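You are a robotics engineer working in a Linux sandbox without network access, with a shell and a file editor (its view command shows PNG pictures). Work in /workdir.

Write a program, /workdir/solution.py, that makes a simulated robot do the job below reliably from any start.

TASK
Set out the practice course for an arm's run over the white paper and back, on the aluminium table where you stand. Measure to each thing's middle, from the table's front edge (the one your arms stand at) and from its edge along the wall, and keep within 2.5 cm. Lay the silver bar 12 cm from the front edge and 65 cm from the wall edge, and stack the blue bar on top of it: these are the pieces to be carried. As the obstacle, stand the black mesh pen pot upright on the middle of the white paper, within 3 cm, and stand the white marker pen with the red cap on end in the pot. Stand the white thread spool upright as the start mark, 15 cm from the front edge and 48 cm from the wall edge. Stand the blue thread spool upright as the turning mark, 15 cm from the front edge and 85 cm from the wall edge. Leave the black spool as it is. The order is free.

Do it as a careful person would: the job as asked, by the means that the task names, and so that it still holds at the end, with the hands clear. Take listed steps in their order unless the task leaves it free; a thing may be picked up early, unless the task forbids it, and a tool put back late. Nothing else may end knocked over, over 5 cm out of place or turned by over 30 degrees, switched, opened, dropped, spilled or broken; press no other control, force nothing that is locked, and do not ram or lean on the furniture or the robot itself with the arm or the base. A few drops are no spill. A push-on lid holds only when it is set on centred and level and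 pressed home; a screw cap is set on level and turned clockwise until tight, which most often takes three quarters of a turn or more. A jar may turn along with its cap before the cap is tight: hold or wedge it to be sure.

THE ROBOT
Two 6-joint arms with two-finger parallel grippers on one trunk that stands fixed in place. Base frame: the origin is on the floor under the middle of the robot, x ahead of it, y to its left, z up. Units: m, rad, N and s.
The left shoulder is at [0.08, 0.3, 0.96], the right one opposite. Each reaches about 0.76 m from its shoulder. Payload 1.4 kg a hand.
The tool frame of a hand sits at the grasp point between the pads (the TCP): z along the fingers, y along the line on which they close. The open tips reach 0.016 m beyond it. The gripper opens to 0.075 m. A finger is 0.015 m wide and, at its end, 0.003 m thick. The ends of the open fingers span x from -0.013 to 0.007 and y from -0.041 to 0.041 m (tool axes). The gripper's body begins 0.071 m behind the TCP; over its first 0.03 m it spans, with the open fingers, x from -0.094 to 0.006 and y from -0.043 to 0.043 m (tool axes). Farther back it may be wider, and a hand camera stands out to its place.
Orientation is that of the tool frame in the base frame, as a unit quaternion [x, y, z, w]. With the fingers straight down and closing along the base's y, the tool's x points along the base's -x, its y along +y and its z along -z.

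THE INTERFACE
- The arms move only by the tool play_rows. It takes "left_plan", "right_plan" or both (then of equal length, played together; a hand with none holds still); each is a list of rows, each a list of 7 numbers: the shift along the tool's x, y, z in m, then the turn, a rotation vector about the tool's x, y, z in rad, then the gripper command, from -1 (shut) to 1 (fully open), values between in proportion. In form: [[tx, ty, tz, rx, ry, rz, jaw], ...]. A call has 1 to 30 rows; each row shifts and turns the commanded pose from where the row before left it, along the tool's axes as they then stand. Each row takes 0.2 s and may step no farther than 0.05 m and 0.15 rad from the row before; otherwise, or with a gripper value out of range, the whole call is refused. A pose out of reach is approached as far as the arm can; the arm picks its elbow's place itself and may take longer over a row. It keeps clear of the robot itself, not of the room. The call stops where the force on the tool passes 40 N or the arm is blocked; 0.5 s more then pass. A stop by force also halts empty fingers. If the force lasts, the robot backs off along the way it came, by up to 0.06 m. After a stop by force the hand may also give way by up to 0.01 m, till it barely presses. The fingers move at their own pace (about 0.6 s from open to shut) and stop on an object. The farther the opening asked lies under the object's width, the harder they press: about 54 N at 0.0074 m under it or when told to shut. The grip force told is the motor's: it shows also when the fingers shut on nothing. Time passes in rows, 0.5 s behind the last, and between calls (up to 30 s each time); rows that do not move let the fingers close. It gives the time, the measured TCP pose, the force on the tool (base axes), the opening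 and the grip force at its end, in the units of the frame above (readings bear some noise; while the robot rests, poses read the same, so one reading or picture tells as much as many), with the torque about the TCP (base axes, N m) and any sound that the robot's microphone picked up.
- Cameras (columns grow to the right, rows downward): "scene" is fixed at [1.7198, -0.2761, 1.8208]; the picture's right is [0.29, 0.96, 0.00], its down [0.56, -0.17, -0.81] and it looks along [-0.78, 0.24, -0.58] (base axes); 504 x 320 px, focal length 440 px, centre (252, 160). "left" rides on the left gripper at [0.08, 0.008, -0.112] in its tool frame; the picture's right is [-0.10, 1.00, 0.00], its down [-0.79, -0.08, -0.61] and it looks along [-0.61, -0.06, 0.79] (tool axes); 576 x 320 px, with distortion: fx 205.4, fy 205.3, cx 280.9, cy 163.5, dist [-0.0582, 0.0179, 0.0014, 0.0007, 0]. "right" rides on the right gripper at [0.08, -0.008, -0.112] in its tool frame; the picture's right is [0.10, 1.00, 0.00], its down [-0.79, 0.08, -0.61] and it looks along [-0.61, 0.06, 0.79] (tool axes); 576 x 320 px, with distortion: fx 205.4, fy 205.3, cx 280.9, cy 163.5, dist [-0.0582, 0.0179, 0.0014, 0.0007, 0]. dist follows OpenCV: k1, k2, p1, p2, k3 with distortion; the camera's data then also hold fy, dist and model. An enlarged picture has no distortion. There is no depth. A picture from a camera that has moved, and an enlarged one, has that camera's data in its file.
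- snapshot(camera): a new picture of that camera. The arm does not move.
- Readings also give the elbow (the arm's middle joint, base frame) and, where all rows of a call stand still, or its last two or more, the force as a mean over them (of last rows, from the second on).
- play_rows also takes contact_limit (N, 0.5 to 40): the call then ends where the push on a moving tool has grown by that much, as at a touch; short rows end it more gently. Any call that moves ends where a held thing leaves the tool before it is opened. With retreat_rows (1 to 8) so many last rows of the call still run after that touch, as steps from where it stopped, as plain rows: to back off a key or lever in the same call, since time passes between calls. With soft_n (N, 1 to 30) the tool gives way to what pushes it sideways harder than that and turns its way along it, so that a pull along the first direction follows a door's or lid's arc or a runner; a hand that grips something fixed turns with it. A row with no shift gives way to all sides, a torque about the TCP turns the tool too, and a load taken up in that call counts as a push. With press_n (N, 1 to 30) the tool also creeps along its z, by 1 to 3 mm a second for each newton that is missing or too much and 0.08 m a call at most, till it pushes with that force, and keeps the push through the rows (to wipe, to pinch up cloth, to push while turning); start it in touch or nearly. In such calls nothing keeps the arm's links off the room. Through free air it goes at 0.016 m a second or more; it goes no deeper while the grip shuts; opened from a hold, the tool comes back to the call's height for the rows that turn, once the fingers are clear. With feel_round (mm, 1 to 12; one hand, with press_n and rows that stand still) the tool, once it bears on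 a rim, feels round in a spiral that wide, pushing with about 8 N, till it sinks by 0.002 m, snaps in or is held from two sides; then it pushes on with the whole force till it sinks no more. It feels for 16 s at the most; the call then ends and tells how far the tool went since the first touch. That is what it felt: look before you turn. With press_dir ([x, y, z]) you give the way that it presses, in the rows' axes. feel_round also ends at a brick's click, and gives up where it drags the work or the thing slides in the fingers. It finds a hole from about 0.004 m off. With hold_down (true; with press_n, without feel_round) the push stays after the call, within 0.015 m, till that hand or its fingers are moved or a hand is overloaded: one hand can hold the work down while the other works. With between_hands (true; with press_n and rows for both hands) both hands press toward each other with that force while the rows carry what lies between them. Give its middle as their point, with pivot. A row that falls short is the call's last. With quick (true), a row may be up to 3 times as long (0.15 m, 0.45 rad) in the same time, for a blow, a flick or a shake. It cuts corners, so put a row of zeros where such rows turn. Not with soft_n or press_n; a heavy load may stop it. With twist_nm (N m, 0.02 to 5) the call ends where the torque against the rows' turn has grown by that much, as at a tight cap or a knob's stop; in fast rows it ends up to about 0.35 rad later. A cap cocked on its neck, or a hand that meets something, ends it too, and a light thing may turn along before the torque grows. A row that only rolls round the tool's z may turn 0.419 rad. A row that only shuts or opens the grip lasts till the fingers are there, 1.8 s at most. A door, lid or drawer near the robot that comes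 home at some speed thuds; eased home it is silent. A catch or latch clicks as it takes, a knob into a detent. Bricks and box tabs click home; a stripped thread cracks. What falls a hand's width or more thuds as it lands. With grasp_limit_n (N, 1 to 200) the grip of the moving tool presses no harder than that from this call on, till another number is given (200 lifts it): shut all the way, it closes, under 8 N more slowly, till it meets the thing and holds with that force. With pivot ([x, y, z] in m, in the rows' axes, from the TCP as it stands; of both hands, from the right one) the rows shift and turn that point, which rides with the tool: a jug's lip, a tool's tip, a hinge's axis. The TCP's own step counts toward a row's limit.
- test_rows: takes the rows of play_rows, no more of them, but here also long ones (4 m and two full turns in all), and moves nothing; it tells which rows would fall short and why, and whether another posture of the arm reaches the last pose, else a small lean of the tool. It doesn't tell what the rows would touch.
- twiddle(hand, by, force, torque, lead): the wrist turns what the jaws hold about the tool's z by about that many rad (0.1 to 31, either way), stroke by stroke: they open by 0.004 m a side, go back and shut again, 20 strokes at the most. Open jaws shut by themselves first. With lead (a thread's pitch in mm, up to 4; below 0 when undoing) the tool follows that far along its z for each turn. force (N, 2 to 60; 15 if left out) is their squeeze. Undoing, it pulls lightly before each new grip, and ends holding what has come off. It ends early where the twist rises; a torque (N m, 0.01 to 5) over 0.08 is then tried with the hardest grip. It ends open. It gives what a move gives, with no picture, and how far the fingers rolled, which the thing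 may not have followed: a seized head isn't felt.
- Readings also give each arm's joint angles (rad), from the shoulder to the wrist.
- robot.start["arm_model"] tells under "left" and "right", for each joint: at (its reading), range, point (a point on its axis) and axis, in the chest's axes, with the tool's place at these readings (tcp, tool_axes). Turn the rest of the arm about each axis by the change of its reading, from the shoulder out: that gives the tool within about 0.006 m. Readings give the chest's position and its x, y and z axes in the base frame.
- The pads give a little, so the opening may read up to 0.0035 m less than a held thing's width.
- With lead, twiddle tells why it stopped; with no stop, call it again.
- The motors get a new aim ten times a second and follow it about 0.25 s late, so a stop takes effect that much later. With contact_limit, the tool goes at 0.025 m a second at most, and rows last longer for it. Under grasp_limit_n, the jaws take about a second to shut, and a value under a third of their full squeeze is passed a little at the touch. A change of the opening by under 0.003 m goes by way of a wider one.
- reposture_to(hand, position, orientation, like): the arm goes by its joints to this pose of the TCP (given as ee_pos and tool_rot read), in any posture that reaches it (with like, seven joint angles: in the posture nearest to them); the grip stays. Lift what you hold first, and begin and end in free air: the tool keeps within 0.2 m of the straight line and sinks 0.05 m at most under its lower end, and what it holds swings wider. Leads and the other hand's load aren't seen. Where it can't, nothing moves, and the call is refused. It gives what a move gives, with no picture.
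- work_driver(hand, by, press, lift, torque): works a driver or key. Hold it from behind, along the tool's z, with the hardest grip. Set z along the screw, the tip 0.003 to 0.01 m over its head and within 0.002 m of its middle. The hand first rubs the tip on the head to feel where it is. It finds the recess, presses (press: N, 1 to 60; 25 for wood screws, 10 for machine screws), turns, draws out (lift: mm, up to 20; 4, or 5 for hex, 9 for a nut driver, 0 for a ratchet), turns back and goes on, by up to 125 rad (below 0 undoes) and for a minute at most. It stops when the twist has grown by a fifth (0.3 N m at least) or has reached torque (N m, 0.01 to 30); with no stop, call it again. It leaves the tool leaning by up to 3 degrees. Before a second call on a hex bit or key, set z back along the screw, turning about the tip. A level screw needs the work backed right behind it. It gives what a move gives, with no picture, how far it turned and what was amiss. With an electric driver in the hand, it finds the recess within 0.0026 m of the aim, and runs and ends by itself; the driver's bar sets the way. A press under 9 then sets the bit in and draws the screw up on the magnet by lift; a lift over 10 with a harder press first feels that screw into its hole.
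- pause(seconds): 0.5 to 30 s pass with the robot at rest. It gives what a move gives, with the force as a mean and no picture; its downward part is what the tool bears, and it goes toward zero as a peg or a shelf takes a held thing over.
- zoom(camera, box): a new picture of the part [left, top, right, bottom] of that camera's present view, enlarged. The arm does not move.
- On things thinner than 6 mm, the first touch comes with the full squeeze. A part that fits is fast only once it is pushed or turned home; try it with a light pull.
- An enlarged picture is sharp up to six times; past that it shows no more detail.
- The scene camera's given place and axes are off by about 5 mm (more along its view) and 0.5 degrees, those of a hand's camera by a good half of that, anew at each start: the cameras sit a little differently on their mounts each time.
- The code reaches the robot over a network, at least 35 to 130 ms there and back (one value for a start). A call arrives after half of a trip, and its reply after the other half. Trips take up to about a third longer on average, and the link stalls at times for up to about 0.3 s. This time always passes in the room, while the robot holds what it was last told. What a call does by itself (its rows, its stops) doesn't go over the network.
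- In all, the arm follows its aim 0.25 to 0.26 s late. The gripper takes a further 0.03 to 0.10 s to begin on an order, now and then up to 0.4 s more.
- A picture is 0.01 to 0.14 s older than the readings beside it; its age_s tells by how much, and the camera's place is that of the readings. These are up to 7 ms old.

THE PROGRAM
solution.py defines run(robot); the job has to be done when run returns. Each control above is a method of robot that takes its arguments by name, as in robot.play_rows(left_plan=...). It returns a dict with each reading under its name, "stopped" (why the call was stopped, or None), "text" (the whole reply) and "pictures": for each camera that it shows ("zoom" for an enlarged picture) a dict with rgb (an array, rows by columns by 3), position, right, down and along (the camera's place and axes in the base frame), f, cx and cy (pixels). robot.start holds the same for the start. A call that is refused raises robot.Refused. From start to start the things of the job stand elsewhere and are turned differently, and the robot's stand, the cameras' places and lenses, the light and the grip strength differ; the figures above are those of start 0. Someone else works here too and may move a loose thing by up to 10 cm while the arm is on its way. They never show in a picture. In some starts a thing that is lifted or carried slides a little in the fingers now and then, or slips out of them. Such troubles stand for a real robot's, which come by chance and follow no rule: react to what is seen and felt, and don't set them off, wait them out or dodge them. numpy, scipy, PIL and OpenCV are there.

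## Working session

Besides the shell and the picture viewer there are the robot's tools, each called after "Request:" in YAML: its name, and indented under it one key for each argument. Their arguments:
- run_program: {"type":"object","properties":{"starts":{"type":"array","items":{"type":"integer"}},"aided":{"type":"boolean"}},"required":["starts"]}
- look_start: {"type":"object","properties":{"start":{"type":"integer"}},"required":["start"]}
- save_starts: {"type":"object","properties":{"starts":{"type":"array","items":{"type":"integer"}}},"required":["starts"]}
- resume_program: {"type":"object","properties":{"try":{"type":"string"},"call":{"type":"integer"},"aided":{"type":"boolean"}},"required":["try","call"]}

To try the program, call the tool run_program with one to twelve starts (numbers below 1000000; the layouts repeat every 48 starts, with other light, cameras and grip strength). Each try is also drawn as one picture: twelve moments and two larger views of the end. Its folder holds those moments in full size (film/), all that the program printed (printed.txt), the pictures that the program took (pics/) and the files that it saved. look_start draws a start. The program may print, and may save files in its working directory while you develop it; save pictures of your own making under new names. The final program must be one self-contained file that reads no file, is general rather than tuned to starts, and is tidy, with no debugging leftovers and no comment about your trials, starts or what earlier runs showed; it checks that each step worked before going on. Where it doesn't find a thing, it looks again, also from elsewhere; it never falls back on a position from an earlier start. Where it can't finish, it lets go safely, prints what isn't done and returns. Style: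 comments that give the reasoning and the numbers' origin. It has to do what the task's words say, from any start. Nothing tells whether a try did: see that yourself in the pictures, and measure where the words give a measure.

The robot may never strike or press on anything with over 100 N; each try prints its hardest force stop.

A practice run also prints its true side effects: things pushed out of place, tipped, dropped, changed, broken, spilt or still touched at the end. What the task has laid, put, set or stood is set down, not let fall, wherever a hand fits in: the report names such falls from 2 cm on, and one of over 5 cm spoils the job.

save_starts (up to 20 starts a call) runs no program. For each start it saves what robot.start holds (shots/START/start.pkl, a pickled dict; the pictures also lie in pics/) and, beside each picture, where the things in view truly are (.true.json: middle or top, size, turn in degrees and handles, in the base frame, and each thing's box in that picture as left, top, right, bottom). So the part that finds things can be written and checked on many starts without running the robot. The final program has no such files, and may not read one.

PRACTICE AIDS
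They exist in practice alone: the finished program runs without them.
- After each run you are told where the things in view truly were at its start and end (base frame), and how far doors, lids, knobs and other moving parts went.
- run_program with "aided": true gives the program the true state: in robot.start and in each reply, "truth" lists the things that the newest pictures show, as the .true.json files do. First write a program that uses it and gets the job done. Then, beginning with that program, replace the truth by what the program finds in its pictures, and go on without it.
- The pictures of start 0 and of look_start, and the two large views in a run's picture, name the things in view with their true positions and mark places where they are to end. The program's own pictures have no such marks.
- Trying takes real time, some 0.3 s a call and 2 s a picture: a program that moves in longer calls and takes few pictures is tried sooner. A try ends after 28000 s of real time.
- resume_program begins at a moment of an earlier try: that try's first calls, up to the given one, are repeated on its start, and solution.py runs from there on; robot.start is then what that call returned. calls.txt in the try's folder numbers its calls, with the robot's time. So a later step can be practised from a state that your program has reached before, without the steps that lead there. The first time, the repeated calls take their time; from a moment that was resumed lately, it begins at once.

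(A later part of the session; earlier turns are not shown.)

```bash
cd /workdir; cat src/p3_calib.py; cat dev/sub.py; cat dev/mc.py | head -60
```

```text
# ---------------------------------------------------------------------------- calibration

MID_REACH = np.array([0.0, 0.6, 1.5, 1.0, np.pi / 2, 0.0])

# The errors to be expected, after the robot's description.  The scene camera: 0.5 degrees and
# 5 mm, more along its view.  An arm: its joints (2 to 6 degrees in all, most of it in the
# wrist), its shift, and its camera on the mount, which is half as far off as the scene camera.
SCENE_SPREAD = np.r_[[0.5 * DEG] * 3, 0.006, 0.006, 0.012]
ARM_SPREAD = np.r_[np.array([0.5, 0.6, 1.3, 2.0, 1.5, 2.5]) * DEG, [0.03] * 3, [0.3 * DEG] * 3, [0.003] * 3]


def slide_edges(view, thing, hidden, reach):
    """Like find_edges for a camera that is far off: slide the outline over the picture whole."""
    if not view.in_front(thing.corners()):
        return None
    traces = [(cue, *view.traced(corners, count // 2)) for cue, corners, count in thing.parts()]
    shifts = grid(*[np.arange(-reach, reach + 1, 2.0)] * 2)
    scores = np.mean([view.match(cue, pixels + shifts[:, None], normals, hidden, 1.5)
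                      for cue, _, pixels, normals in traces], 0)
    points, pixels, normals = (np.vstack([trace[i] for trace in traces]) for i in (1, 2, 3))
    pixels = pixels + shifts[scores.argmax()]
    return Edges((points - thing.centre) @ thing.axes, pixels, normals, scores.max(),
                 view.clear(pixels, hidden).mean())


def adjust(scene, hands, arms, things, sightings, tolerance):
    """Fit the scene camera, the arms' errors and the things' places to all sightings at once.

    A sighting is (view, name, edges).  Edges that stay more than about tolerance pixels off
    lose their say, so that a wrong match or a thing that has been moved does no harm.
    """
    names = list(things)
    seen = {view: [(names.index(name), edges) for other, name, edges in sightings if other is view]
            for view in [scene] + hands}
    spread = np.r_[SCENE_SPREAD, ARM_SPREAD, ARM_SPREAD, [0.05, 0.05, 0.2] * len(names)]

    def unpack(scaled):
        values = scaled * spread
        place, axes = scene.given
        cameras = {scene: (place + axes @ values[3:6], axes @ rotation(values[:3]))}
        errors = {arm: np.split(row, [6, 9]) for arm, row in zip(arms, values[6:36].reshape(2, -1))}
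        cameras.update({view: view.camera(*errors[view.arm]) for view in hands})
        return cameras, errors, [things[name].shifted(*step)
                                 for name, step in zip(names, values[36:].reshape(-1, 3))]

    def residuals(scaled):
        cameras, errors, moved = unpack(scaled)
        frames = [(thing.axes.T, thing.centre) for thing in moved]
        misfits = []
        for view, found in seen.items():
            if found:
                points = np.vstack([edges.points @ frames[i][0] + frames[i][1] for i, edges in found])
                off = view.pixels(points, *cameras[view]) - np.vstack([e.pixels for _, e in found])
                misfits.append((off * np.vstack([e.normals for _, e in found])).sum(1))
        misfit = np.concatenate(misfits) / tolerance
        # However the joints are off, the fingertips are within 3 mm of their reading at mid reach.
        tips = [arm.forward(MID_REACH + errors[arm][0])[0] + errors[arm][1] - arm.forward(MID_REACH)[0]
                for arm in arms]
        # Neighbouring edges share their errors, so each counts for less than one.
        return np.r_[0.3 * np.sign(misfit) * np.sqrt(np.log1p(misfit ** 2)),
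                     np.ravel(tips) / 0.003, scaled]

    place, axes = scene.given
    start = np.r_[Rotation.from_matrix(axes.T @ scene.axes).as_rotvec(), (scene.place - place) @ axes,
                  np.ravel([np.r_[arm.offsets, arm.shift, arm.mount] for arm in arms]),
                  np.zeros(3 * len(names))]
    cameras, errors, moved = unpack(least_squares(residuals, start / spread, max_nfev=12).x)
    for view, (place, axes) in cameras.items():
        view.place, view.axes = place, axes
    for arm in arms:
        arm.offsets, arm.shift, arm.mount = errors[arm]
    return dict(zip(names, moved))


def calibrate(scene, hands, arms, things):
    """Bring all pictures to agree, from coarse to fine.  Gives the things and the sightings."""
    # At first a thing may show 50 pixels off: 5 degrees of the hand and 35 mm of the map.
    for reach, tolerance in ((50, 12), (20, 5), (6, 2), (3, 1.2)):
        sightings = []
        for view in [scene] + hands:
            for name, thing in things.items():
                hidden = view.hidden_by([other for other in things.values() if other is not thing], thing)
                if reach < 10 or view is scene:
                    edges = find_edges(view, thing, hidden, min(reach, 4))
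                    good = edges.support > 0.5 and edges.visible > 0.25
                else:
                    edges = slide_edges(view, thing, view.blind, reach)
                    good = edges and edges.support > 0.7 and edges.visible > 0.6
                if good:
                    sightings.append((view, name, edges))
        things = adjust(scene, hands, arms, things, sightings, tolerance)
    return things, sightings


def edge_profile(view, hidden, table, across, offsets, span):
    """How strong a step the picture shows along lines parallel to an edge of the table.

    across is 0 for the front edge and 1 for the wall edge; the lines lie offsets inside it and
    run over span.  Steps are averaged over 20 mm with their sign, to calm the grain, and are
    capped, so that a short bright thing counts for less than a long faint edge.
    """
    along = np.arange(*span, 0.02)[:, None] + np.arange(0, 0.02, 0.004)
    sides = []
    for shift in (-0.003, 0.003):
        pair = [offsets[:, None, None] + shift, along]
        sides.append(view.pixels(table.point(pair[across], pair[1 - across])))
    clear = (view.clear(sides[0], hidden) & view.clear(sides[1], hidden)).all(-1)
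    step = (sample(view.cue("any"), sides[0]) - sample(view.cue("any"), sides[1])).mean(2)
    strength = np.linalg.norm(step, axis=-1).clip(0, 0.12)
    return (strength * clear).sum(1) / np.maximum(clear.sum(1), 5)


def first_crest(offsets, profile):
    """The innermost edge in a profile that runs outward: the table top itself is plain."""
    risen = np.flatnonzero(profile > max(0.025, 0.45 * profile.max()))
    if len(risen) == 0 or risen[0] == 0:
        return None
    crest = np.s_[risen[0]:risen[0] + 10]
    return np.average(offsets[crest], weights=(profile[crest] / profile[crest].max()) ** 4)


def find_table(corner_view, scene, things):
    """The table's front and wall edges, or None if the corner is not to be seen.

    The left hand's camera looks at the corner from the same side every time and finds both
    edges safely.  The scene camera, which shares its errors with the map, then sharpens them.
    """
    table = Table(np.array([0.34, 0.72, TABLE_Z]), 0.0)    # the middle of the range searched
    for view, reach, spans in ((corner_view, 0.15, [(0.1, 0.4), (0.04, 0.24)]),
                               (scene, 0.022, [(0.05, 1.1), (0.02, 0.24)])):
        offsets = np.arange(reach, -reach, -0.001)
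        for across, span in enumerate(spans):
            hidden = view.hidden_by(things.values())
            if view is scene:
                for box in feeder_corners(table):
                    view.cover(hidden, box, 0)
            turns = np.arange(-2, 2.1, 0.1) * DEG if view is scene and across == 0 else [0.0]
            turned = [replace(table, yaw=table.yaw + angle) for angle in turns]
            profiles = [edge_profile(view, hidden, each, across, offsets, span) for each in turned]
            best = np.argmax([np.sum(profile ** 4) for profile in profiles])
            offset = first_crest(offsets, profiles[best])
            if offset is not None:
                table = replace(turned[best], corner=turned[best].point(*np.eye(2)[across] * offset))
            elif view is corner_view:
                return None
    return table
def sub(p,*pairs):
    p='/workdir/'+p; s=open(p).read()
    for a,b in pairs:
        assert s.count(a)==1,(p,s.count(a),a)
        s=s.replace(a,b)
    open(p,'w').write(s)
def cut(p,a,b,new):
    p='/workdir/'+p; s=open(p).read(); i=s.index(a); j=s.index(b,i) if b else len(s); open(p,'w').write(s[:i]+new+s[j:])
"""planner Monte Carlo: mc.py first last [disturb]"""
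import os; os.environ['OMP_NUM_THREADS']='1'
exec(open('/workdir/dev/rl.py').read())
import time
MODEL=pickle.load(open('/workdir/shots/0/start.pkl','rb'))['arm_model']
if not os.path.exists('/workdir/dev/cals.pkl'):
    pickle.dump([views(os.path.basename(r))[-1][2]['arms'] for r in sorted(glob.glob('/workdir/runs/01[23]_*'))],open('/workdir/dev/cals.pkl','wb'))
CALS=pickle.load(open('/workdir/dev/cals.pkl','rb'))
STANDS=[(.312,.744)]*6+[(.312,.694)]*2+[(.312,.644)]*2+[(.312,.794)]*2+[(.362,.744)]*4+[(.362,.794)]*2+[(.362,.694)]*2
R={'blue spool':(.12,.21,.9,1.1),'blue bar':(.23,.345,.34,.46),'marker':(.04,.19,.41,.67),'white spool':(.08,.145,.75,.875),'pot':(.245,.415,.84,.99),'silver bar':(.35,.37,.63,.66)}
def layout(seed):
    g=np.random.default_rng(seed); st=STANDS[g.integers(len(STANDS))]
    if os.environ.get('FAR'): st=(.362,.644)
    table=Table(np.array([*st,.85]),0.)
    T={'paper':resting('paper',table.point(.358,.642),0.,0.),'black spool':resting('black spool',table.point(.289,.249),0.,0.)}
    for n,(a,b,c,d) in R.items():
        while True:
            t=resting(n,table.point(g.uniform(a,b),g.uniform(c,d)),2*DEG if n=='silver bar' else g.uniform(-np.pi,np.pi),SHAPES[n].rests[0])
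            if room(table,[o for k,o in T.items() if k!='paper'],surface(t))>.02 and table.measure(surface(t))[:,0].min()>0: break
        T[n]=t
    arms=[Arm(s,MODEL[s]) for s in('left','right')]; cal=CALS[g.integers(len(CALS))]
    for a in arms: a.offsets,a.shift,a.mount=cal[a.side]
    return Planner(arms,table,T),g
def show(P,t): m=P.table.measure(t.centre); return f"({m[0]:.2f},{m[1]:.2f}"+(f",{np.degrees(wrap(t.yaw)):.0f})" if t.lying else ')')
def sim(seed,disturb=False,stop=None):
    P,g=layout(seed); T=P.things; out=[]; when=g.integers(6) if disturb else -1; tries=Counter(); worst=0
    for k in range(30):
        if k==stop: return P
        t0=time.time(); m=P.next_move([n for n in ORDER if tries[n]<TRIES]); worst=max(worst,time.time()-t0)
        if m is None: break
        tries[P.made_way_for or m.thing.name]+=1
        if k==when:
            for _ in range(100):
                t=m.thing.shifted(*g.uniform(.05,.09)*heading(g.uniform(0,6.283))[:2])
                if room(P.table,P.others(t.name),surface(t))>.01 and P.table.measure(surface(t))[:,0].min()>0.0: break
            T[t.name]=t; out.append('!'+t.name+show(P,t)); continue
        t=m.outcome
        if t.name=='marker' and not t.lying: t=replace(t,lean=.3)
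        T[t.name]=t
        out.append(f"{m.arm.side[0].upper()}:{t.name.split()[0][:2]}{t.name.split()[-1][0]}{'' if P.done(t.name) else '*'+show(P,t)} t{np.degrees(m.grasp[4]):.0f}"+(f" sk{np.degrees(wrap(m.grasp[3]-m.thing.yaw,np.pi)):.0f}" if m.thing.lying and abs(wrap(m.grasp[3]-m.thing.yaw,np.pi))>.01 else ''))
    return P,[n for n in ORDER if not P.done(n)],out,worst
if __name__=='__main__':
    dist=os.environ.get('D')
    seeds=range(int(sys.argv[1]),int(sys.argv[2])) if not os.environ.get('L') else map(int,sys.argv[1:])
    for seed in seeds:
        P,left,out,worst=sim(seed,dist)
        print(seed,'FAIL' if left else 'ok',len(out),f'{worst:.0f}s',P.table.corner[:2],' '.join(n+show(P,P.things[n]) for n in left),'::',' | '.join(out),flush=True)
```

```bash
cd /workdir; wc -l src/*.py; cat src/p1_model.py
```

```text
  339 src/p1_model.py
  398 src/p2_vision.py
  148 src/p3_calib.py
  498 src/p4_plan.py
  415 src/p5_act.py
 1798 total
"""Set out the practice course on the aluminium table.

The scene camera maps the table and the things on it.  A few pictures from the hand cameras
then tie that map to the arms, whose readings are some degrees off.  From there on the program
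loops: look, choose a move that brings the course nearer to done, carry it out, look again.

Units are m, rad, N and s, in the robot's base frame.
"""
from collections import Counter
from contextlib import suppress
from dataclasses import dataclass, replace
from itertools import islice

import cv2
import numpy as np
from scipy.optimize import least_squares
from scipy.sparse.csgraph import dijkstra
from scipy.spatial.transform import Rotation

DEG = np.pi / 180
UP = np.array([0.0, 0.0, 1.0])

# ---------------------------------------------------------------------------- the workplace

TABLE_Z = 0.85            # height of the table top
TABLE_WIDTH = 1.196       # from the wall edge to the free edge, where the monitor's desk begins

# The task's measures: (from the front edge, from the wall edge).
MARKS = {"silver bar": (0.12, 0.65), "white spool": (0.15, 0.48), "blue spool": (0.15, 0.85)}

# The bar feeder is bolted to the table.  Boxes round its channel and its chute, as
# (from the front edge: least, most; from the wall edge: least, most; height).
FEEDER = [(0.38, 1.0, 0.25, 0.345, 0.11), (0.47, 1.0, 0.0, 0.27, 0.32)]


# ---------------------------------------------------------------------------- geometry

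def turn(axis, angle):
    """Rotation matrices about base axis 0, 1 or 2, for an angle or an array of angles."""
    angle = np.asarray(angle, float)
    i, j = (axis + 1) % 3, (axis + 2) % 3
    matrix = np.zeros(angle.shape + (3, 3))
    matrix[..., axis, axis] = 1
    matrix[..., i, i] = matrix[..., j, j] = np.cos(angle)
    matrix[..., j, i] = np.sin(angle)
    matrix[..., i, j] = -np.sin(angle)
    return matrix


def rotation(vector):
    return Rotation.from_rotvec(vector).as_matrix()


def wrap(angle, period=2 * np.pi):
    return (angle + period / 2) % period - period / 2


def unit(vectors):
    return vectors / (np.linalg.norm(vectors, axis=-1, keepdims=True) + 1e-12)


def apart(points, others):
    """Distances as seen from above."""
    return np.linalg.norm((points - others)[..., :2], axis=-1)


def heading(yaw):
    return np.stack([np.cos(yaw), np.sin(yaw), np.zeros_like(yaw)], -1)


def grid(*axes):
    """All combinations of the given values, one to a row."""
    return np.stack(np.meshgrid(*axes, indexing="ij"), -1).reshape(-1, len(axes))


def lathe(*profile, count=32):
    """Corners of a round solid about z, from (radius, z) pairs."""
    circle = heading(np.linspace(0, 2 * np.pi, count, endpoint=False))
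    return np.vstack([radius * circle + z * UP for radius, z in profile])


def cuboid(*size):
    return grid(*[(-length / 2, length / 2) for length in size])


@dataclass(frozen=True)
class Table:
    """The corner where the front edge meets the wall edge, and the way the table runs back."""
    corner: np.ndarray
    yaw: float

    def point(self, front, wall, height=0.0):
        front, wall, height = (np.asarray(v, float)[..., None] for v in (front, wall, height))
        return (self.corner + front * heading(self.yaw) + wall * heading(self.yaw - np.pi / 2)
                + height * UP)

    def measure(self, points):
        """(from the front edge, from the wall edge, height) of points."""
        return (points - self.corner) @ turn(2, self.yaw) * [1, -1, 1]


def feeder_corners(table):
    return [table.point(*grid(box[:2], box[2:4], (0, box[4])).T) for box in FEEDER]


# ---------------------------------------------------------------------------- the things

STANDING, LYING = 0.0, np.pi / 2


@dataclass(frozen=True)
class Shape:
    """A thing's measures, about its middle, with z along its length (towards top or cap).

    parts are convex pieces as (colour cue, corners, number of outline points to look at);
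    the first part is the one by which the thing is spotted.  rests are the ways in which it
    can come to rest on the table, the usual one first.  period is the turn after which it
    looks the same again.
    """
    radius: float
    length: float
    parts: tuple
    rests: tuple
    period: float = 2 * np.pi


def spool(radius, cue, rests=(STANDING, LYING)):
    """90 mm high: thread with a rounded foot and a shoulder, and a red core that stands out."""
    core = lathe((0.0125, 0.037), (0.0138, 0.042), (0.013, 0.045))
    thread = lathe((radius - 0.002, -0.042), (radius, -0.038), (radius - 0.0003, 0.031),
                   (0.016, 0.0385))
    return Shape(radius, 0.09, (("red", core, 20), (cue, thread, 44)), rests)


# All measures are taken from enlarged pictures.  The bars have 2 mm chamfers and a cross hole.
BAR = np.vstack([cuboid(*(np.array([0.021, 0.021, 0.101]) + 0.004 * axis)) for axis in np.eye(3)])
BAR_TOP = grid([-0.0125], (-0.0108, 0.0108), (-0.051, 0.051))
BAR_HOLE = lathe((0.005, 0.0), count=16)[:, ::-1] + [-0.0125, 0, 0.014]
SHAPES = {
    "paper": Shape(0.177, 0.0, (("paper", cuboid(0.216, 0.279, 0.0), 80),), (STANDING,), np.pi),
    "black spool": spool(0.0355, "dark", (STANDING,)),
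    "blue spool": spool(0.0225, "navy"),
    "blue bar": Shape(0.0125, 0.105, (("blue", BAR, 48),), (LYING,), np.pi),
    "marker": Shape(0.009, 0.135, (
        ("red", lathe((0.0092, 0.021), (0.0092, 0.0626), (0.0079, 0.0675)), 24),
        ("red", lathe((0.0083, -0.0675), (0.0083, -0.06)), 10),
        ("any", lathe((0.0084, -0.06), (0.0084, 0.021)), 28)), (LYING,)),
    "white spool": spool(0.0285, "any"),
    "pot": Shape(0.04, 0.098, (
        ("dark", lathe((0.04, -0.049), (0.04, -0.0405)), 36),
        ("dark", lathe((0.0405, 0.0425), (0.0405, 0.049)), 36)), (STANDING, LYING)),
    # Bare metal mirrors the room, so its faces have no colour of their own; only its hole has.
    "silver bar": Shape(0.0125, 0.105, (("dark", BAR_HOLE, 12), ("any", BAR_TOP, 36),
                                        ("any", BAR, 40)), (LYING,)),
}


@dataclass(frozen=True, eq=False)
class Thing:
    """Where a thing is.  Its length leans by lean from upright towards yaw."""
    name: str
    centre: np.ndarray
    yaw: float
    lean: float

    @property
    def shape(self):
        return SHAPES[self.name]

    @property
    def lying(self):
        return self.lean == LYING

    @property
    def axes(self):
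        return turn(2, self.yaw) @ turn(1, self.lean)

    def parts(self):
        return [(cue, corners @ self.axes.T + self.centre, count)
                for cue, corners, count in self.shape.parts]

    def corners(self):
        return np.vstack([corners for _, corners, _ in self.parts()])

    def shifted(self, x, y, yaw=0.0, z=0.0):
        return replace(self, centre=self.centre + [x, y, z], yaw=self.yaw + yaw)

    def away(self, other):
        return apart(self.centre, other.centre)

    def distance(self, points):
        """How far points are outside the thing; below 0 inside.  The pot is an open tube."""
        x, y, z = np.moveaxis((points - self.centre) @ self.axes, -1, 0)
        across = np.maximum(abs(x), abs(y)) if "bar" in self.name else np.hypot(x, y)
        across = across - self.shape.radius
        if self.name == "pot":
            across = abs(across + 0.001) - 0.0015
        along = abs(z) - self.shape.length / 2
        return np.hypot(across.clip(0), along.clip(0)) + np.maximum(across, along).clip(None, 0)


def on_top(thing):
    """Whether the thing is a bar that lies on the other one."""
    return "bar" in thing.name and thing.centre[2] > TABLE_Z + 2 * thing.shape.radius


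def in_pot(thing):
    return thing.name == "marker" and not thing.lying


def rides(thing):
    """Whether the thing is on or in another."""
    return on_top(thing) or in_pot(thing)


def bears(other, thing):
    """Whether the other thing is a bar that lies under the thing's middle."""
    return "bar" in other.name and other.distance(thing.centre - 2 * thing.shape.radius * UP) < 0


def resting(name, place, yaw, lean):
    """The thing at rest on the table at place (x, y)."""
    shape = SHAPES[name]
    height = shape.radius if lean == LYING else shape.length / 2
    return Thing(name, np.array([place[0], place[1], TABLE_Z + height]), yaw, lean)


# ---------------------------------------------------------------------------- the arms

# Links as robot.start["arm_model"] gives them: a turntable, three joints with parallel axes,
# then a wrist whose two axes meet at WRIST (tool axes, from the TCP).
SHOULDER_OUT, SHOULDER_Z = 0.02, 0.96
UPPER_ARM, FOREARM, WRIST_LINK = 0.264, 0.2522, 0.074
ELBOW_STRAIGHT = 0.2403   # the elbow's reading with the arm stretched
WRIST = np.array([-0.044, 0.0, -0.1663])
FINGERS_DOWN = np.diag([-1.0, 1.0, -1.0])
JOINTS = [0, 1, 3, 4, 5, 6]   # the readings list a seventh joint that this arm lacks
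OPENING = 0.075


def tool_axes(poses):
    """Tool axes of poses (x, y, z, yaw, tilt): the fingers lean by tilt from down towards yaw.

    The line on which they close is always level, so that they square up whatever they grip.
    """
    return turn(2, poses[..., 3]) @ turn(1, -poses[..., 4]) @ FINGERS_DOWN


class Arm:
    """Kinematics of one arm, and its errors.

    A joint's true angle is its reading plus its offset, and the whole arm is off by shift.
    """

    def __init__(self, side, model):
        self.side = side
        self.sign = 1 if side == "left" else -1     # the arms are mirror images
        self.foot = np.array([*model["point"][0][:2], 0.0])
        self.limits = np.array(model["range"])[JOINTS]
        self.offsets = np.zeros(6)
        self.shift = np.zeros(3)
        self.mount = np.zeros(6)    # the hand camera's turn and shift on its mount, tool axes

    def links(self, angles):
        """Places of the shoulder, the elbow, the forearm's end and the wrist."""
        outward = heading(-self.sign * angles[..., 0])
        pitch = np.cumsum(angles[..., 1:4], -1) - [0, ELBOW_STRAIGHT, 0]
        places = [self.foot + SHOULDER_OUT * outward + SHOULDER_Z * UP]
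        for i, length in enumerate((UPPER_ARM, FOREARM, WRIST_LINK)):
            lean = pitch[..., i, None]
            places.append(places[-1] + length * (np.sin(lean) * outward + np.cos(lean) * UP))
        return places

    def forward(self, angles):
        """TCP and tool axes for joint angles."""
        axes = (turn(2, -self.sign * angles[..., 0]) @ turn(1, angles[..., 1:4].sum(-1) - np.pi)
                @ turn(0, self.sign * (angles[..., 4] - np.pi / 2))
                @ turn(2, self.sign * angles[..., 5]) @ FINGERS_DOWN)
        return self.links(angles)[-1] - axes @ WRIST, axes

    def inverse(self, tcp, axes):
        """Joint angles for tool poses, and the slack left in the tightest joint (below 0: none)."""
        wrist = tcp + axes @ WRIST - self.foot
        bearing = np.arctan2(wrist[..., 1], wrist[..., 0])
        local = turn(2, -bearing) @ axes @ FINGERS_DOWN
        pitch = np.arctan2(local[..., 0, 2], local[..., 2, 2]) + np.pi
        out = np.hypot(wrist[..., 0], wrist[..., 1]) - SHOULDER_OUT - WRIST_LINK * np.sin(pitch)
        high = wrist[..., 2] - SHOULDER_Z - WRIST_LINK * np.cos(pitch)
        cosine = (out ** 2 + high ** 2 - UPPER_ARM ** 2 - FOREARM ** 2) / (2 * UPPER_ARM * FOREARM)
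        bend = np.arccos(np.clip(cosine, -1, 1))
        shoulder = np.arctan2(out, high) - np.arctan2(FOREARM * np.sin(bend),
                                                      UPPER_ARM + FOREARM * np.cos(bend))
        angles = np.stack([
            -self.sign * bearing, shoulder, bend + ELBOW_STRAIGHT,
            wrap(pitch - shoulder - bend - ELBOW_STRAIGHT),
            np.pi / 2 - self.sign * np.arcsin(np.clip(local[..., 1, 2], -1, 1)),
            self.sign * np.arctan2(local[..., 1, 0], local[..., 1, 1])], -1)
        reading = angles - self.offsets
        slack = np.minimum(reading - self.limits[:, 0], self.limits[:, 1] - reading).min(-1)
        # An elbow within 0.2 rad of straight adds under 3 mm of reach and follows poorly.  A wrist
        # bent far sideways brings two axes into line, and makes a stretched arm sway.
        sideways = abs(angles[..., 4] - np.pi / 2)
        elbow = np.minimum(bend, bend - self.offsets[2]) - 0.2 - (sideways - 0.4).clip(0)
        return angles, np.min([slack, elbow, 1.15 - sideways], 0)

    def slack(self, poses):
        return self.inverse(poses[..., :3] - self.shift, tool_axes(poses))[1]

    def bearing(self, points):
        return np.arctan2(points[..., 1] - self.foot[1], points[..., 0] - self.foot[0])

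    def out_to(self, points):
        return apart(points, self.foot)

    def swung(self, poses, height):
        """Poses raised by a turn of the shoulder alone.

        Friction makes the big joints start late.  On a straight way up or down the wrist would
        get ahead of them and scrub the load over the table; on this way there is only a delay.
        """
        bearing = self.bearing(poses[..., :3] + tool_axes(poses) @ WRIST)
        angle = height / (((poses[..., :3] - self.foot) * heading(bearing)).sum(-1) - SHOULDER_OUT)
        ahead = angle * (SHOULDER_Z - poses[..., 2] - height / 2)
        return poses + np.stack(np.broadcast_arrays(ahead * np.cos(bearing), ahead * np.sin(bearing), height,
                                                    0, angle * np.cos(poses[..., 3] - bearing)), -1)

    def read(self, reply):
        """TCP and tool axes as the motors tell them."""
        return (np.array(reply[self.side + "_ee_pos"]),
                Rotation.from_quat(reply[self.side + "_tool_rot"]).as_matrix())

    def true(self, tcp, axes):
        """Where the tool truly is when it reads as given."""
        tcp, axes = self.forward(self.inverse(tcp, axes)[0] + self.offsets)
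        return tcp + self.shift, axes

    def command(self, tcp, axes):
        """What the tool must read to be truly as given."""
        return self.forward(self.inverse(tcp - self.shift, axes)[0] - self.offsets)
```

```bash
cd /workdir; cat src/p4_plan.py
```

```text
# ---------------------------------------------------------------------------- planning

# Far things come first: when the hand reaches out, its camera hangs low behind it.
ORDER = ["silver bar", "blue bar", "white spool", "pot", "blue spool", "marker"]
BASES = {"blue bar": "silver bar", "marker": "pot"}     # what goes on or into what

MARGIN = 0.01       # least room round hand and load: the calibration is good to about 4 mm
LIFT = 0.028        # loads travel this low, so that one that slips out has not far to fall
BACK = 0.075        # the hand comes and goes from this far off, its fingertips clear of the thing
HIGH = 1.03         # here the fingertips are 3 cm above the tallest thing, the marker in the pot
POT_FLOOR = 0.003
SWING = np.array([1, 1, 1, 0.15, 0.15])     # a turn of 1 rad moves the hand's far parts by 0.15 m


def opening_for(thing):
    """Wide enough to forgive an error; on the pot's rim narrow, as the wall curves away."""
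    return {"pot": 0.034, "marker": 0.05}.get(thing.name, OPENING)


def hand_spheres(opening):
    """The hand as spheres (x, y, z, radius) in tool axes; the fingers' edges are points."""
    edges = [np.linspace(finger[2 * first + face], finger[2 * last + face], count)
             for finger in fingers(opening) for face in (0, 1)
             for first, last, count in ((0, 3, 10), (1, 2, 7), (2, 4, 4), (0, 5, 6))]
    return np.vstack([
        np.pad(np.vstack(edges), ((0, 0), (0, 1))),
        grid((-0.074, -0.044, -0.012), (-0.03, 0, 0.03), [-0.08], [0.02]),     # palm
        grid([-0.044], [0], (-0.12, -0.16, -0.2), [0.04]),                     # motor and wrist
        grid((0.0, 0.02, 0.04, 0.06), [0], [-0.12], [0.01]),                   # camera's stalk
        grid([0.088], (-0.008, 0.008), [-0.121], [0.014])])                    # camera


def spheres_at(poses, spheres):
    """Centres of tool-borne spheres at poses; their last-but-one axis runs over the spheres."""
    return poses[..., None, :3] + spheres[:, :3] @ np.swapaxes(tool_axes(poses), -1, -2)


def surface(thing):
    """Points all over a thing, for finding what it would touch."""
    shape = thing.shape
    radius = shape.radius * (1.3 if "bar" in thing.name else 1)     # out to a bar's edges
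    rings = [(radius, z) for z in np.linspace(-0.5, 0.5, 8) * shape.length]
    return lathe(*rings, count=12) @ thing.axes.T + thing.centre


def room(table, things, points, radii=0.0):
    """The least distance of each set of spheres from the things, the wall, desk and feeder."""
    measures = table.measure(points)
    gaps = np.minimum(measures[..., 1], TABLE_WIDTH + 0.02 - measures[..., 1])
    for near, far, least, most, height in FEEDER:
        beyond = np.maximum([near, least, 0] - measures, measures - [far, most, height])
        gaps = np.minimum(gaps, np.linalg.norm(beyond.clip(0), axis=-1))
    for thing in things:
        gaps = np.minimum(gaps, thing.distance(points))
    return (gaps - radii).min(-1)


def raised(poses, height):
    return poses + np.multiply.outer(height, [0, 0, 1, 0, 0])


def backed(poses, distance=BACK):
    """Drawn back, halfway between straight up and along the fingers."""
    lean = poses[..., 4:] / 2
    way = np.cos(lean) * UP - np.sin(lean) * heading(poses[..., 3])
    return poses + distance * np.concatenate([way, np.zeros_like(way[..., :2])], -1)


def over(arm, poses, target):
    """From where a load is lowered to poses.  The marker has to clear the pot's rim even if it slides."""
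    return raised(poses, LIFT + SHAPES["pot"].length + 0.015) if in_pot(target) else arm.swung(poses, LIFT)


def between(first, last):
    """Poses along the straight way, about 12 mm apart."""
    return np.linspace(first, last, int(np.linalg.norm((last - first) * SWING) / 0.012) + 2)


def route(arm, table, things, first, last, spheres, loaded):
    """The cheapest clear way from one pose to another, as poses after the first, or None.

    Ways lead over stations strewn round the two poses.  The cheapest chain of them is checked
    stretch by stretch, and blocked stretches are struck out, till a whole chain is clear.
    A loaded hand stays over the table, and rather goes round a thing than over it.  An empty
    one keeps high, where it is clear of the things even if they are not where the map has them.
    """
    def gaps(poses):
        points = spheres_at(poses, spheres)
        floor = (points[..., 2] - spheres[:, 3]).min(-1) - TABLE_Z
        clear = np.minimum(room(table, things, points, spheres[:, 3]), floor + 0.005)
        if loaded:
            clear = np.minimum(clear, table.measure(poses[:, :3])[:, 0] - 0.04)
        return clear

    ends = np.array([first, last])
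    gaps_at_ends, slack_at_ends = gaps(ends), arm.slack(ends)

    def from_ends(poses):
        return np.linalg.norm((poses[..., None, :] - ends) * SWING, axis=-1)

    def spare(poses):
        """A moving hand trails its aim, so it gets more room than it has at rest at the ends."""
        away = from_ends(poses)
        gap = np.min(gaps_at_ends - 0.003 + 0.15 * away, 1).clip(None, 2.2 * MARGIN)
        slack = np.min(slack_at_ends - 0.02 + away, 1).clip(None, 0.02)
        return np.minimum(gaps(poses) - gap, 0.15 * (arm.slack(poses) - slack))

    dice = np.random.default_rng(0)
    shares = dice.uniform(-0.2, 1.2, (600, 1)).clip(0, 1)
    aside = dice.normal(size=(600, 5)) * [0.05, 0.05, 0, 0.2, 0] * dice.choice([0.2, 1, 2], (600, 1))
    strewn = first + shares * (last - first) + aside
    strewn = raised(strewn, dice.choice([0, 0.025, 0.05, 0.075, 0.1, 0.13], 600))
    strewn[:, 4] = first[4] + (last[4] - first[4]) * dice.uniform(-0.3, 1.3, 600).clip(0, 1)
    stations = np.vstack([ends, strewn[spare(strewn) >= 0][:200]])
    heights = stations[:, 2:3]
    tolls = 15 * (heights - ends[:, 2].min()) if loaded else 25 * (HIGH - heights).clip(0)
    stretches = (stations - stations[:, None]) * SWING
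    lengths = np.linalg.norm(stretches, axis=-1) + 1e-9
    costs = 0.03 + lengths * (1 + tolls + tolls.T)
    checked = set()
    for _ in range(300):
        before = dijkstra(costs, indices=0, return_predecessors=True)[1]
        if before[1] < 0:
            break
        chain = [1]
        while chain[0] != 0:
            chain.insert(0, before[chain[0]])
        for stretch in (pair for pair in zip(chain, chain[1:]) if pair not in checked):
            poses = between(*stations[list(stretch)])
            left = spare(poses)
            if left.min() < 0:
                # Stretches that pass close by the tightest spot are struck out along with it.
                worst = poses[left.argmin()]
                to_worst = ((worst - stations) * SWING)[:, None]
                share = ((to_worst * stretches).sum(-1) / lengths ** 2).clip(0, 1)
                passing = np.linalg.norm(to_worst - share[..., None] * stretches, axis=-1)
                costs[passing < min(0.008 - left.min() / 2, from_ends(worst).min() / 3)] = 0
                costs[stretch] = 0      # to dijkstra, no link
                break
            checked.add(stretch)
        else:
            return stations[chain[1:]]
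    return None


@dataclass
class Move:
    """One pick and place.  grasp and place are tool poses; way leads from above one to the other."""
    arm: Arm
    thing: Thing
    target: Thing
    grasp: np.ndarray
    place: np.ndarray
    load: np.ndarray        # the held thing, as spheres in tool axes
    way: np.ndarray = None

    @property
    def lifted(self):
        return self.arm.swung(self.grasp, LIFT)

    @property
    def above(self):
        return over(self.arm, self.place, self.target)

    @property
    def outcome(self):
        """The target; of a bar's two ends, that one ahead which the move leaves ahead."""
        if not self.target.lying:
            return self.target
        carried = self.thing.yaw + self.place[3] - self.grasp[3]
        return replace(self.target, yaw=carried + wrap(self.target.yaw - carried, np.pi))

    def sweep(self):
        """The room that hand and load take up at the two ends, as centres and radii."""
        hand = hand_spheres(opening_for(self.thing))
        poses = np.array([backed(pose, share * BACK) for pose in (self.grasp, self.place)
                          for share in (0, 0.5, 1)])
        carried = np.array([self.grasp, self.lifted, self.above, self.place])
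        points = [spheres_at(poses, hand).reshape(-1, 3), spheres_at(carried, self.load).reshape(-1, 3)]
        return np.vstack(points), np.r_[np.tile(hand[:, 3], len(poses)), np.zeros(len(points[1]))]

    def gap(self, thing):
        points, radii = self.sweep()
        return (thing.distance(points) - radii).min()


class Grasps:
    """All the ways in which one arm can take hold of a thing, one to a row.

    Each has its tool pose, a cost, the thing's middle in tool axes, and ahead: 1 if a lying
    thing's top points the way the tool leans, -1 if the other way, 0 if the thing stands.
    """

    def __init__(self, arm, thing, askew):
        shape, pot = thing.shape, thing.name == "pot"
        # The pot is wider than the hand opens, so its wall is pinched at one side of the rim.
        sides = (-0.039, 0.039) if pot else (0.0,)
        if pot:
            alongs, best = (0.039, 0.043, 0.047, 0.051), 0.039
        elif "spool" in thing.name:     # above the middle, so that it hangs true
            alongs, best = (0.002, 0.012, 0.022), 0.012
        else:
            alongs, best = np.linspace(-1, 1, 9) * (shape.length / 2 - 0.014), 0.0
            if "bar" in thing.name:     # its flat faces give a hold even at the very end
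                alongs = np.r_[alongs, np.array([-1, 1]) * (shape.length / 2 - 0.006)]
        if thing.lying:
            # A slim thing that lies crosswise is gripped askew and swings round as the fingers shut.
            skews = np.arange(-45, 46, 15) * DEG if askew and shape.radius < 0.02 else (0.0,)
            ahead, skew, tilt, along, side, tips = grid(
                (1, -1), skews, np.r_[-35:50:5, 50:61:2.5] * DEG, alongs, sides,
                (0.004, 0.01, 0.014) if "bar" in thing.name else (0.002,)).T
            yaw = wrap(thing.yaw + skew + np.pi * (ahead < 0))
            # The fingertips reach as low as they may: tips is their height over the table.
            lowest = (FINGER @ np.swapaxes(turn(1, -tilt) @ FINGERS_DOWN, 1, 2))[..., 2].min(1)
            rise = (tips - lowest - shape.radius).clip(0)
            middle = -np.c_[ahead * along, side, rise]
            tcp = thing.centre + np.outer(along, heading(thing.yaw)) + np.outer(rise, UP)
            cost = 2 * abs(skew) + 5000 * tips ** 2
        else:
            aside, tilt, along, side = grid(np.arange(-90, 91, 10) * DEG,
                                            np.r_[0:65:5, 65:81:2.5] * DEG, alongs, sides).T
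            yaw, ahead = arm.bearing(thing.centre) + aside, np.zeros_like(tilt)
            middle = -np.c_[ahead, side, along]
            tcp = thing.centre + np.outer(along, UP)
            cost = 0.5 * tilt ** 2
        poses = np.c_[tcp + side[:, None] * heading(yaw + np.pi / 2), yaw, tilt]
        cost = cost + strain(arm, poses, arm.swung(poses, LIFT)) + 25 * abs(along - best)
        keep = np.isfinite(cost)
        self.poses, self.cost, self.ahead = poses[keep], cost[keep], ahead[keep]
        self.middle = (middle[:, None] @ turn(1, -tilt) @ FINGERS_DOWN)[keep, 0]
        self.crowding = np.full(keep.sum(), np.nan)     # worked out when first needed

    def places(self, arm, target):
        """Tool poses that bring the thing to target, with the grasp and the cost of each."""
        index, shape = np.arange(len(self.poses)), target.shape
        if target.lying:
            index, flip = grid(index, (0, 1) if "bar" in target.name else (0,)).T
            yaw = wrap(target.yaw + np.pi * ((self.ahead[index] < 0) + flip))
            tilt, lean, middle = self.poses[index, 4], 0.0, target.centre
        else:
            # A lying thing is stood up by tilting the tool.  It may be set down leaning a little,
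            # which adds reach: spool and pot right themselves, and the marker comes to lean anyway.
            # The pot always is: let go quite flat on the paper, it is apt to jump.
            leans = {"marker": (0, 10, 20), "pot": (-4, -8, -12)}.get(
                target.name, (0, -8, 8) if self.ahead.any() else (0,))
            index, aside, lean = grid(index, np.arange(-90, 91, 15) * DEG, np.array(leans) * DEG).T
            index = index.astype(int)
            yaw = arm.bearing(target.centre) + aside
            tilt = self.poses[index, 4] + self.ahead[index] * np.pi / 2 - lean
            out = 0.0 if target.name == "marker" else shape.length / 2 * np.sin(lean)
            rise = shape.radius * abs(np.sin(lean)) - shape.length / 2 * (1 - np.cos(lean))
            middle = target.centre + np.reshape(out, (-1, 1)) * heading(yaw) + np.outer(rise, UP)
        poses = np.c_[np.zeros((len(index), 3)), yaw, tilt]
        poses[:, :3] = middle - (tool_axes(poses) @ self.middle[index, :, None])[..., 0]
        cost = self.cost[index] + 3 * abs(lean) + strain(arm, poses, over(arm, poses, target))
        if in_pot(target):
            cost[self.ahead[index] < 0] = np.inf        # it is to stand cap up
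        keep = np.flatnonzero(np.isfinite(cost))
        return index[keep], poses[keep], cost[keep]


def strain(arm, poses, aboves):
    """The cost of poses for the arm: infinite if it cannot get there, above there and back."""
    slack = np.min([arm.slack(each) for each in (poses, aboves, backed(poses))], 0)
    aside = poses[:, 3] - arm.bearing(poses)
    return np.where(slack > 0.03, 4 * (0.3 - slack).clip(0) + 0.3 * aside ** 2, np.inf)


def crowding(table, others, thing, poses):
    """The cost of poses for the open hand round a thing: infinite if it would touch anything."""
    hand = hand_spheres(opening_for(thing))
    points = spheres_at(np.array([backed(poses, share * BACK) for share in (0, 0.25, 0.6, 1)]), hand)
    gap = room(table, others, points, hand[:, 3])
    # The fingers are meant to come close to the thing and the table; the rest of the hand is not.
    # As the hand is aimed at these two, it may at a price come 3 mm closer still.
    own = np.minimum(thing.distance(points) + 0.006 * (hand[:, 3] == 0),
                     points[..., 2] - TABLE_Z + np.where(hand[:, 3] == 0, 0.0085, 0.003))
    gap, own = gap.min(0), (own - hand[:, 3]).min((0, 2))
    return np.where(np.minimum(gap, own + 0.003) >= MARGIN,
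                    60 * (0.03 - gap).clip(0) + 600 * (MARGIN - own).clip(0), np.inf)


class Planner:
    """Chooses the next move from a map of the table."""

    def __init__(self, arms, table, things):
        self.arms, self.table, self.things = arms, table, things
        self.first_paper = things["paper"]
        self.made_way_for = None    # this thing goes first, before the other is put back
        self.failed = []            # moves that went wrong; their grasps are not the first choice again

    def others(self, *left_out):
        return [thing for name, thing in self.things.items() if name not in ("paper", *left_out)]

    def paper_middles(self):
        """The paper creeps a little under the work.  Its middle now, and up to 25 mm back along that way."""
        middle = self.things["paper"].centre
        crept = middle - self.first_paper.centre
        return np.array([middle, middle - unit(crept) * min(np.linalg.norm(crept), 0.025)])

    def goal(self, name):
        """Where a thing is to end, once all else is in place."""
        if name in ("pot", "marker"):
            pot = resting("pot", self.paper_middles().mean(0), 0.0, STANDING)
            if name == "pot":
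                return pot
            marker = resting(name, (self.things["pot"] if self.done("pot") else pot).centre, 0.0, STANDING)
            return replace(marker, centre=marker.centre + POT_FLOOR * UP)
        if name == "blue bar":
            below = self.things["silver bar"] if self.done("silver bar") else self.goal("silver bar")
            return Thing(name, below.centre + 2 * below.shape.radius * UP, below.yaw, LYING)
        return resting(name, self.table.point(*MARKS[name]), self.table.yaw, SHAPES[name].rests[0])

    def goals(self, name):
        """The goal, then some that are as good and may be easier to reach."""
        goal = self.goal(name)
        if name == "silver bar":
            return [goal.shifted(0, 0, angle * DEG) for angle in (0, -20, 20, -45, 45)]
        if name in ("pot", "marker"):
            return [goal] + [goal.shifted(*-0.01 * heading(arm.bearing(goal.centre))[:2])
                             for arm in self.arms]
        return [goal]

    def done(self, name):
        """Whether a thing is in place.  The bounds leave 8 to 10 mm of the task's for the map's error."""
        if name not in self.things:
            return False
        thing, goal = self.things[name], self.goal(name)
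        if name == "marker":
            return self.done("pot") and not thing.lying
        if name == "blue bar":      # on top, with its middle well inside the lower bar's face
            off = abs((thing.centre - goal.centre) @ goal.axes)
            return self.done("silver bar") and (off < [0.005, 0.008, 0.015]).all()
        if name == "pot":
            return not thing.lying and apart(thing.centre, self.paper_middles()).max() < 0.022
        return thing.lean == goal.lean and thing.away(goal) < 0.015

    def ready(self, name):
        """Whether the thing is known and what it goes on or into is in place."""
        return name in self.things and (name not in BASES or self.done(BASES[name]))

    def moves(self, thing, targets, others, askew=False):
        """Moves whose two ends are clear, for one target after another, the cheapest first."""
        choices = {arm: Grasps(arm, thing, askew) for arm in self.arms}
        for move in self.failed:
            grasps = choices[move.arm]
            grasps.cost += np.linalg.norm((grasps.poses - move.grasp) * SWING, axis=1) < 0.012
        for target in targets:
            if all(np.isinf(grasps.crowding).all() for grasps in choices.values()):
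                return
            found = []
            for arm, grasps in choices.items():
                index, poses, cost = grasps.places(arm, target)
                new = np.unique(index[np.isnan(grasps.crowding[index])])
                if len(new):
                    grasps.crowding[new] = crowding(self.table, others, thing, grasps.poses[new])
                cost = cost + grasps.crowding[index]
                order = np.argsort(cost)[:np.isfinite(cost).sum()]
                for batch in np.split(order, [150, 600]):
                    total = cost[batch] + crowding(self.table, others, target, poses[batch])
                    if np.isfinite(total).any():
                        found += [(total[i], self.move(arm, thing, target, grasps, index[batch[i]],
                                                       poses[batch[i]]))
                                  for i in np.argsort(total)[:min(3, np.isfinite(total).sum())]]
                        break
            for _, move in sorted(found, key=lambda pair: pair[0]):
                lowered = spheres_at(between(move.above, move.place), move.load)
                if room(self.table, self.beside(move, others), lowered).min() > 0.6 * MARGIN:
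                    yield move

    @staticmethod
    def move(arm, thing, target, grasps, index, place):
        grasp = grasps.poses[index]
        held = replace(thing, centre=grasp[:3] + tool_axes(grasp) @ grasps.middle[index], yaw=grasp[3])
        load = np.pad((surface(held) - grasp[:3]) @ tool_axes(grasp), ((0, 0), (0, 1)))
        return Move(arm, thing, target, grasp, place, load)

    @staticmethod
    def beside(move, others):
        """The things that the load must not touch: not the bar under it, nor a marker in it."""
        def partner(other):
            if other.name == "marker":
                return not other.lying
            return move.thing.name == "blue bar" and other.name == "silver bar" and any(
                end.centre[2] > other.centre[2] + 0.02 for end in (move.thing, move.target))
        return [other for other in others if not partner(other)]

    def routed(self, moves, others):
        """The first of the moves for which there is also a way from one end to the other."""
        for move in islice(moves, 6):
            spheres = np.vstack([hand_spheres(2 * move.thing.shape.radius * (move.thing.name != "pot")),
                                 move.load])
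            passed = [other for other in others if not in_pot(other)]
            move.way = route(move.arm, self.table, passed, move.lifted, move.above, spheres, loaded=True)
            if move.way is not None:
                return move
        return None

    def finish(self, thing, others, wanted=None):
        """A move of the thing to its goal, unless it would stand in the way of the wanted move."""
        if not self.ready(thing.name):
            return None
        goals = [goal for goal in self.goals(thing.name) if not wanted or wanted.gap(goal) > 2 * MARGIN]
        return self.routed(self.moves(thing, goals, others), others)

    def then(self, name):
        """What will stand on the table when the thing's turn comes, later things aside."""
        earlier = [self.things[other] if self.done(other) else self.goal(other)
                   for other in ORDER[:ORDER.index(name)]]
        return earlier + self.others(*ORDER)

    def can_wait(self, thing):
        """Whether the thing, left where it is, can be taken to its goal when its turn comes."""
        then = self.then(thing.name)
        return (room(self.table, then, surface(thing)) > 0.03
                and any(self.moves(thing, self.goals(thing.name), then)))

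    def spots(self, thing, taken):
        """Other free places for a thing: first the roomy and handy ones that are little out of its way."""
        goal = self.goal(thing.name)
        yaws = np.arange(-180, 180, 22.5) * DEG if thing.lying else [0.0]
        front, wall, yaw = grid(np.arange(0.06, 0.34, 0.03), np.arange(0.15, 1.1, 0.03), yaws).T
        places = self.table.point(front, wall)
        points = surface(resting(thing.name, (0, 0), 0.0, thing.lean)) @ turn(2, -yaw)
        points += places[:, None] * [1, 1, 0]
        gap = room(self.table, taken, points)
        free = ((gap > 0.04) & (self.table.measure(points)[..., 0].min(1) > 0.035)
                & (apart(places, self.things["paper"].centre) > 0.17)
                & ((apart(places, thing.centre) > 0.025) | thing.lying & (abs(wrap(yaw - thing.yaw)) > 0.4)))
        # A lying thing is handiest 0.4 m out and pointing away.  A standing one should be in
        # easy reach both of the arm that brings it and of the one that takes it on.
        if thing.lying:
            awkward = np.min([abs(arm.out_to(places) - 0.4) + 0.04 * abs(wrap(yaw - arm.bearing(places)))
                              for arm in self.arms], 0)
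        else:
            nearest = [min(self.arms, key=lambda arm: arm.out_to(end.centre)) for end in (thing, goal)]
            awkward = np.max([arm.out_to(places) - 0.52 for arm in nearest], 0).clip(0)
        cost = (awkward + 0.25 * (apart(places, thing.centre) + apart(places, goal.centre))
                + 5 * (0.08 - gap).clip(0))
        return [resting(thing.name, places[i], yaw[i], thing.lean) for i in np.argsort(cost) if free[i]]

    def park(self, thing, others, wanted=None):
        """A move to a place where the thing can wait, out of the way of the wanted move."""
        spots = (spot for spot in self.spots(thing, others + self.then(thing.name))[:1000]
                 if not wanted or wanted.gap(spot) > 3 * MARGIN)
        last = None
        for move in islice(self.moves(thing, spots, others, askew=True), 200):
            if move.target is not last:
                last, suits = move.target, self.can_wait(move.target)
            if suits and self.routed([move], others):
                return move
        return None

    def advance(self, name):
        """A move that gets the thing on: to its goal, to a better place, or another out of its way.

        What is in the way shows by planning without it.  Things in their place are moved last.
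        """
        thing, others = self.things[name], self.others(name)
        for other in others:
            if on_top(other) and bears(thing, other):
                return self.park(other, self.others(other.name))
        loose = [other for other in others
                 if other.name in ORDER and other.name != BASES.get(name) and not in_pot(other)]
        astray = [other for other in loose if not self.done(other.name)]
        placed = [other for other in loose if other not in astray]
        plans = (self.finish,) if self.can_wait(thing) else (self.finish, self.park)
        for choices in ([[]] + [[other] for other in astray] + [astray],
                        [[other] for other in placed] + [loose]):
            for plan in plans:
                for ignored in choices:
                    wanted = plan(thing, [other for other in others if other not in ignored])
                    if wanted and not ignored:
                        return wanted
                    for other in ignored:
                        if wanted and wanted.gap(other) < 2 * MARGIN:
                            rest = self.others(other.name)
                            aside = self.finish(other, rest, wanted) or self.park(other, rest, wanted)
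                            if aside:
                                return aside
        return None

    def next_move(self, names):
        """The next move for the first of the named things that can be got on, or None."""
        # The marker goes last and lies low, so it must not get walled in by the others.
        marker = self.things.get("marker") if "marker" in names and not self.made_way_for else None
        if marker and marker.lying and not self.done("pot") and not self.can_wait(marker):
            if move := self.park(marker, self.others("marker")):
                return move
        for name in sorted(names, key=lambda name: name != self.made_way_for):
            if self.ready(name) and not self.done(name):
                move = self.advance(name)
                if move:
                    self.made_way_for = name if move.thing.name != name else None
                    return move
        return None
```

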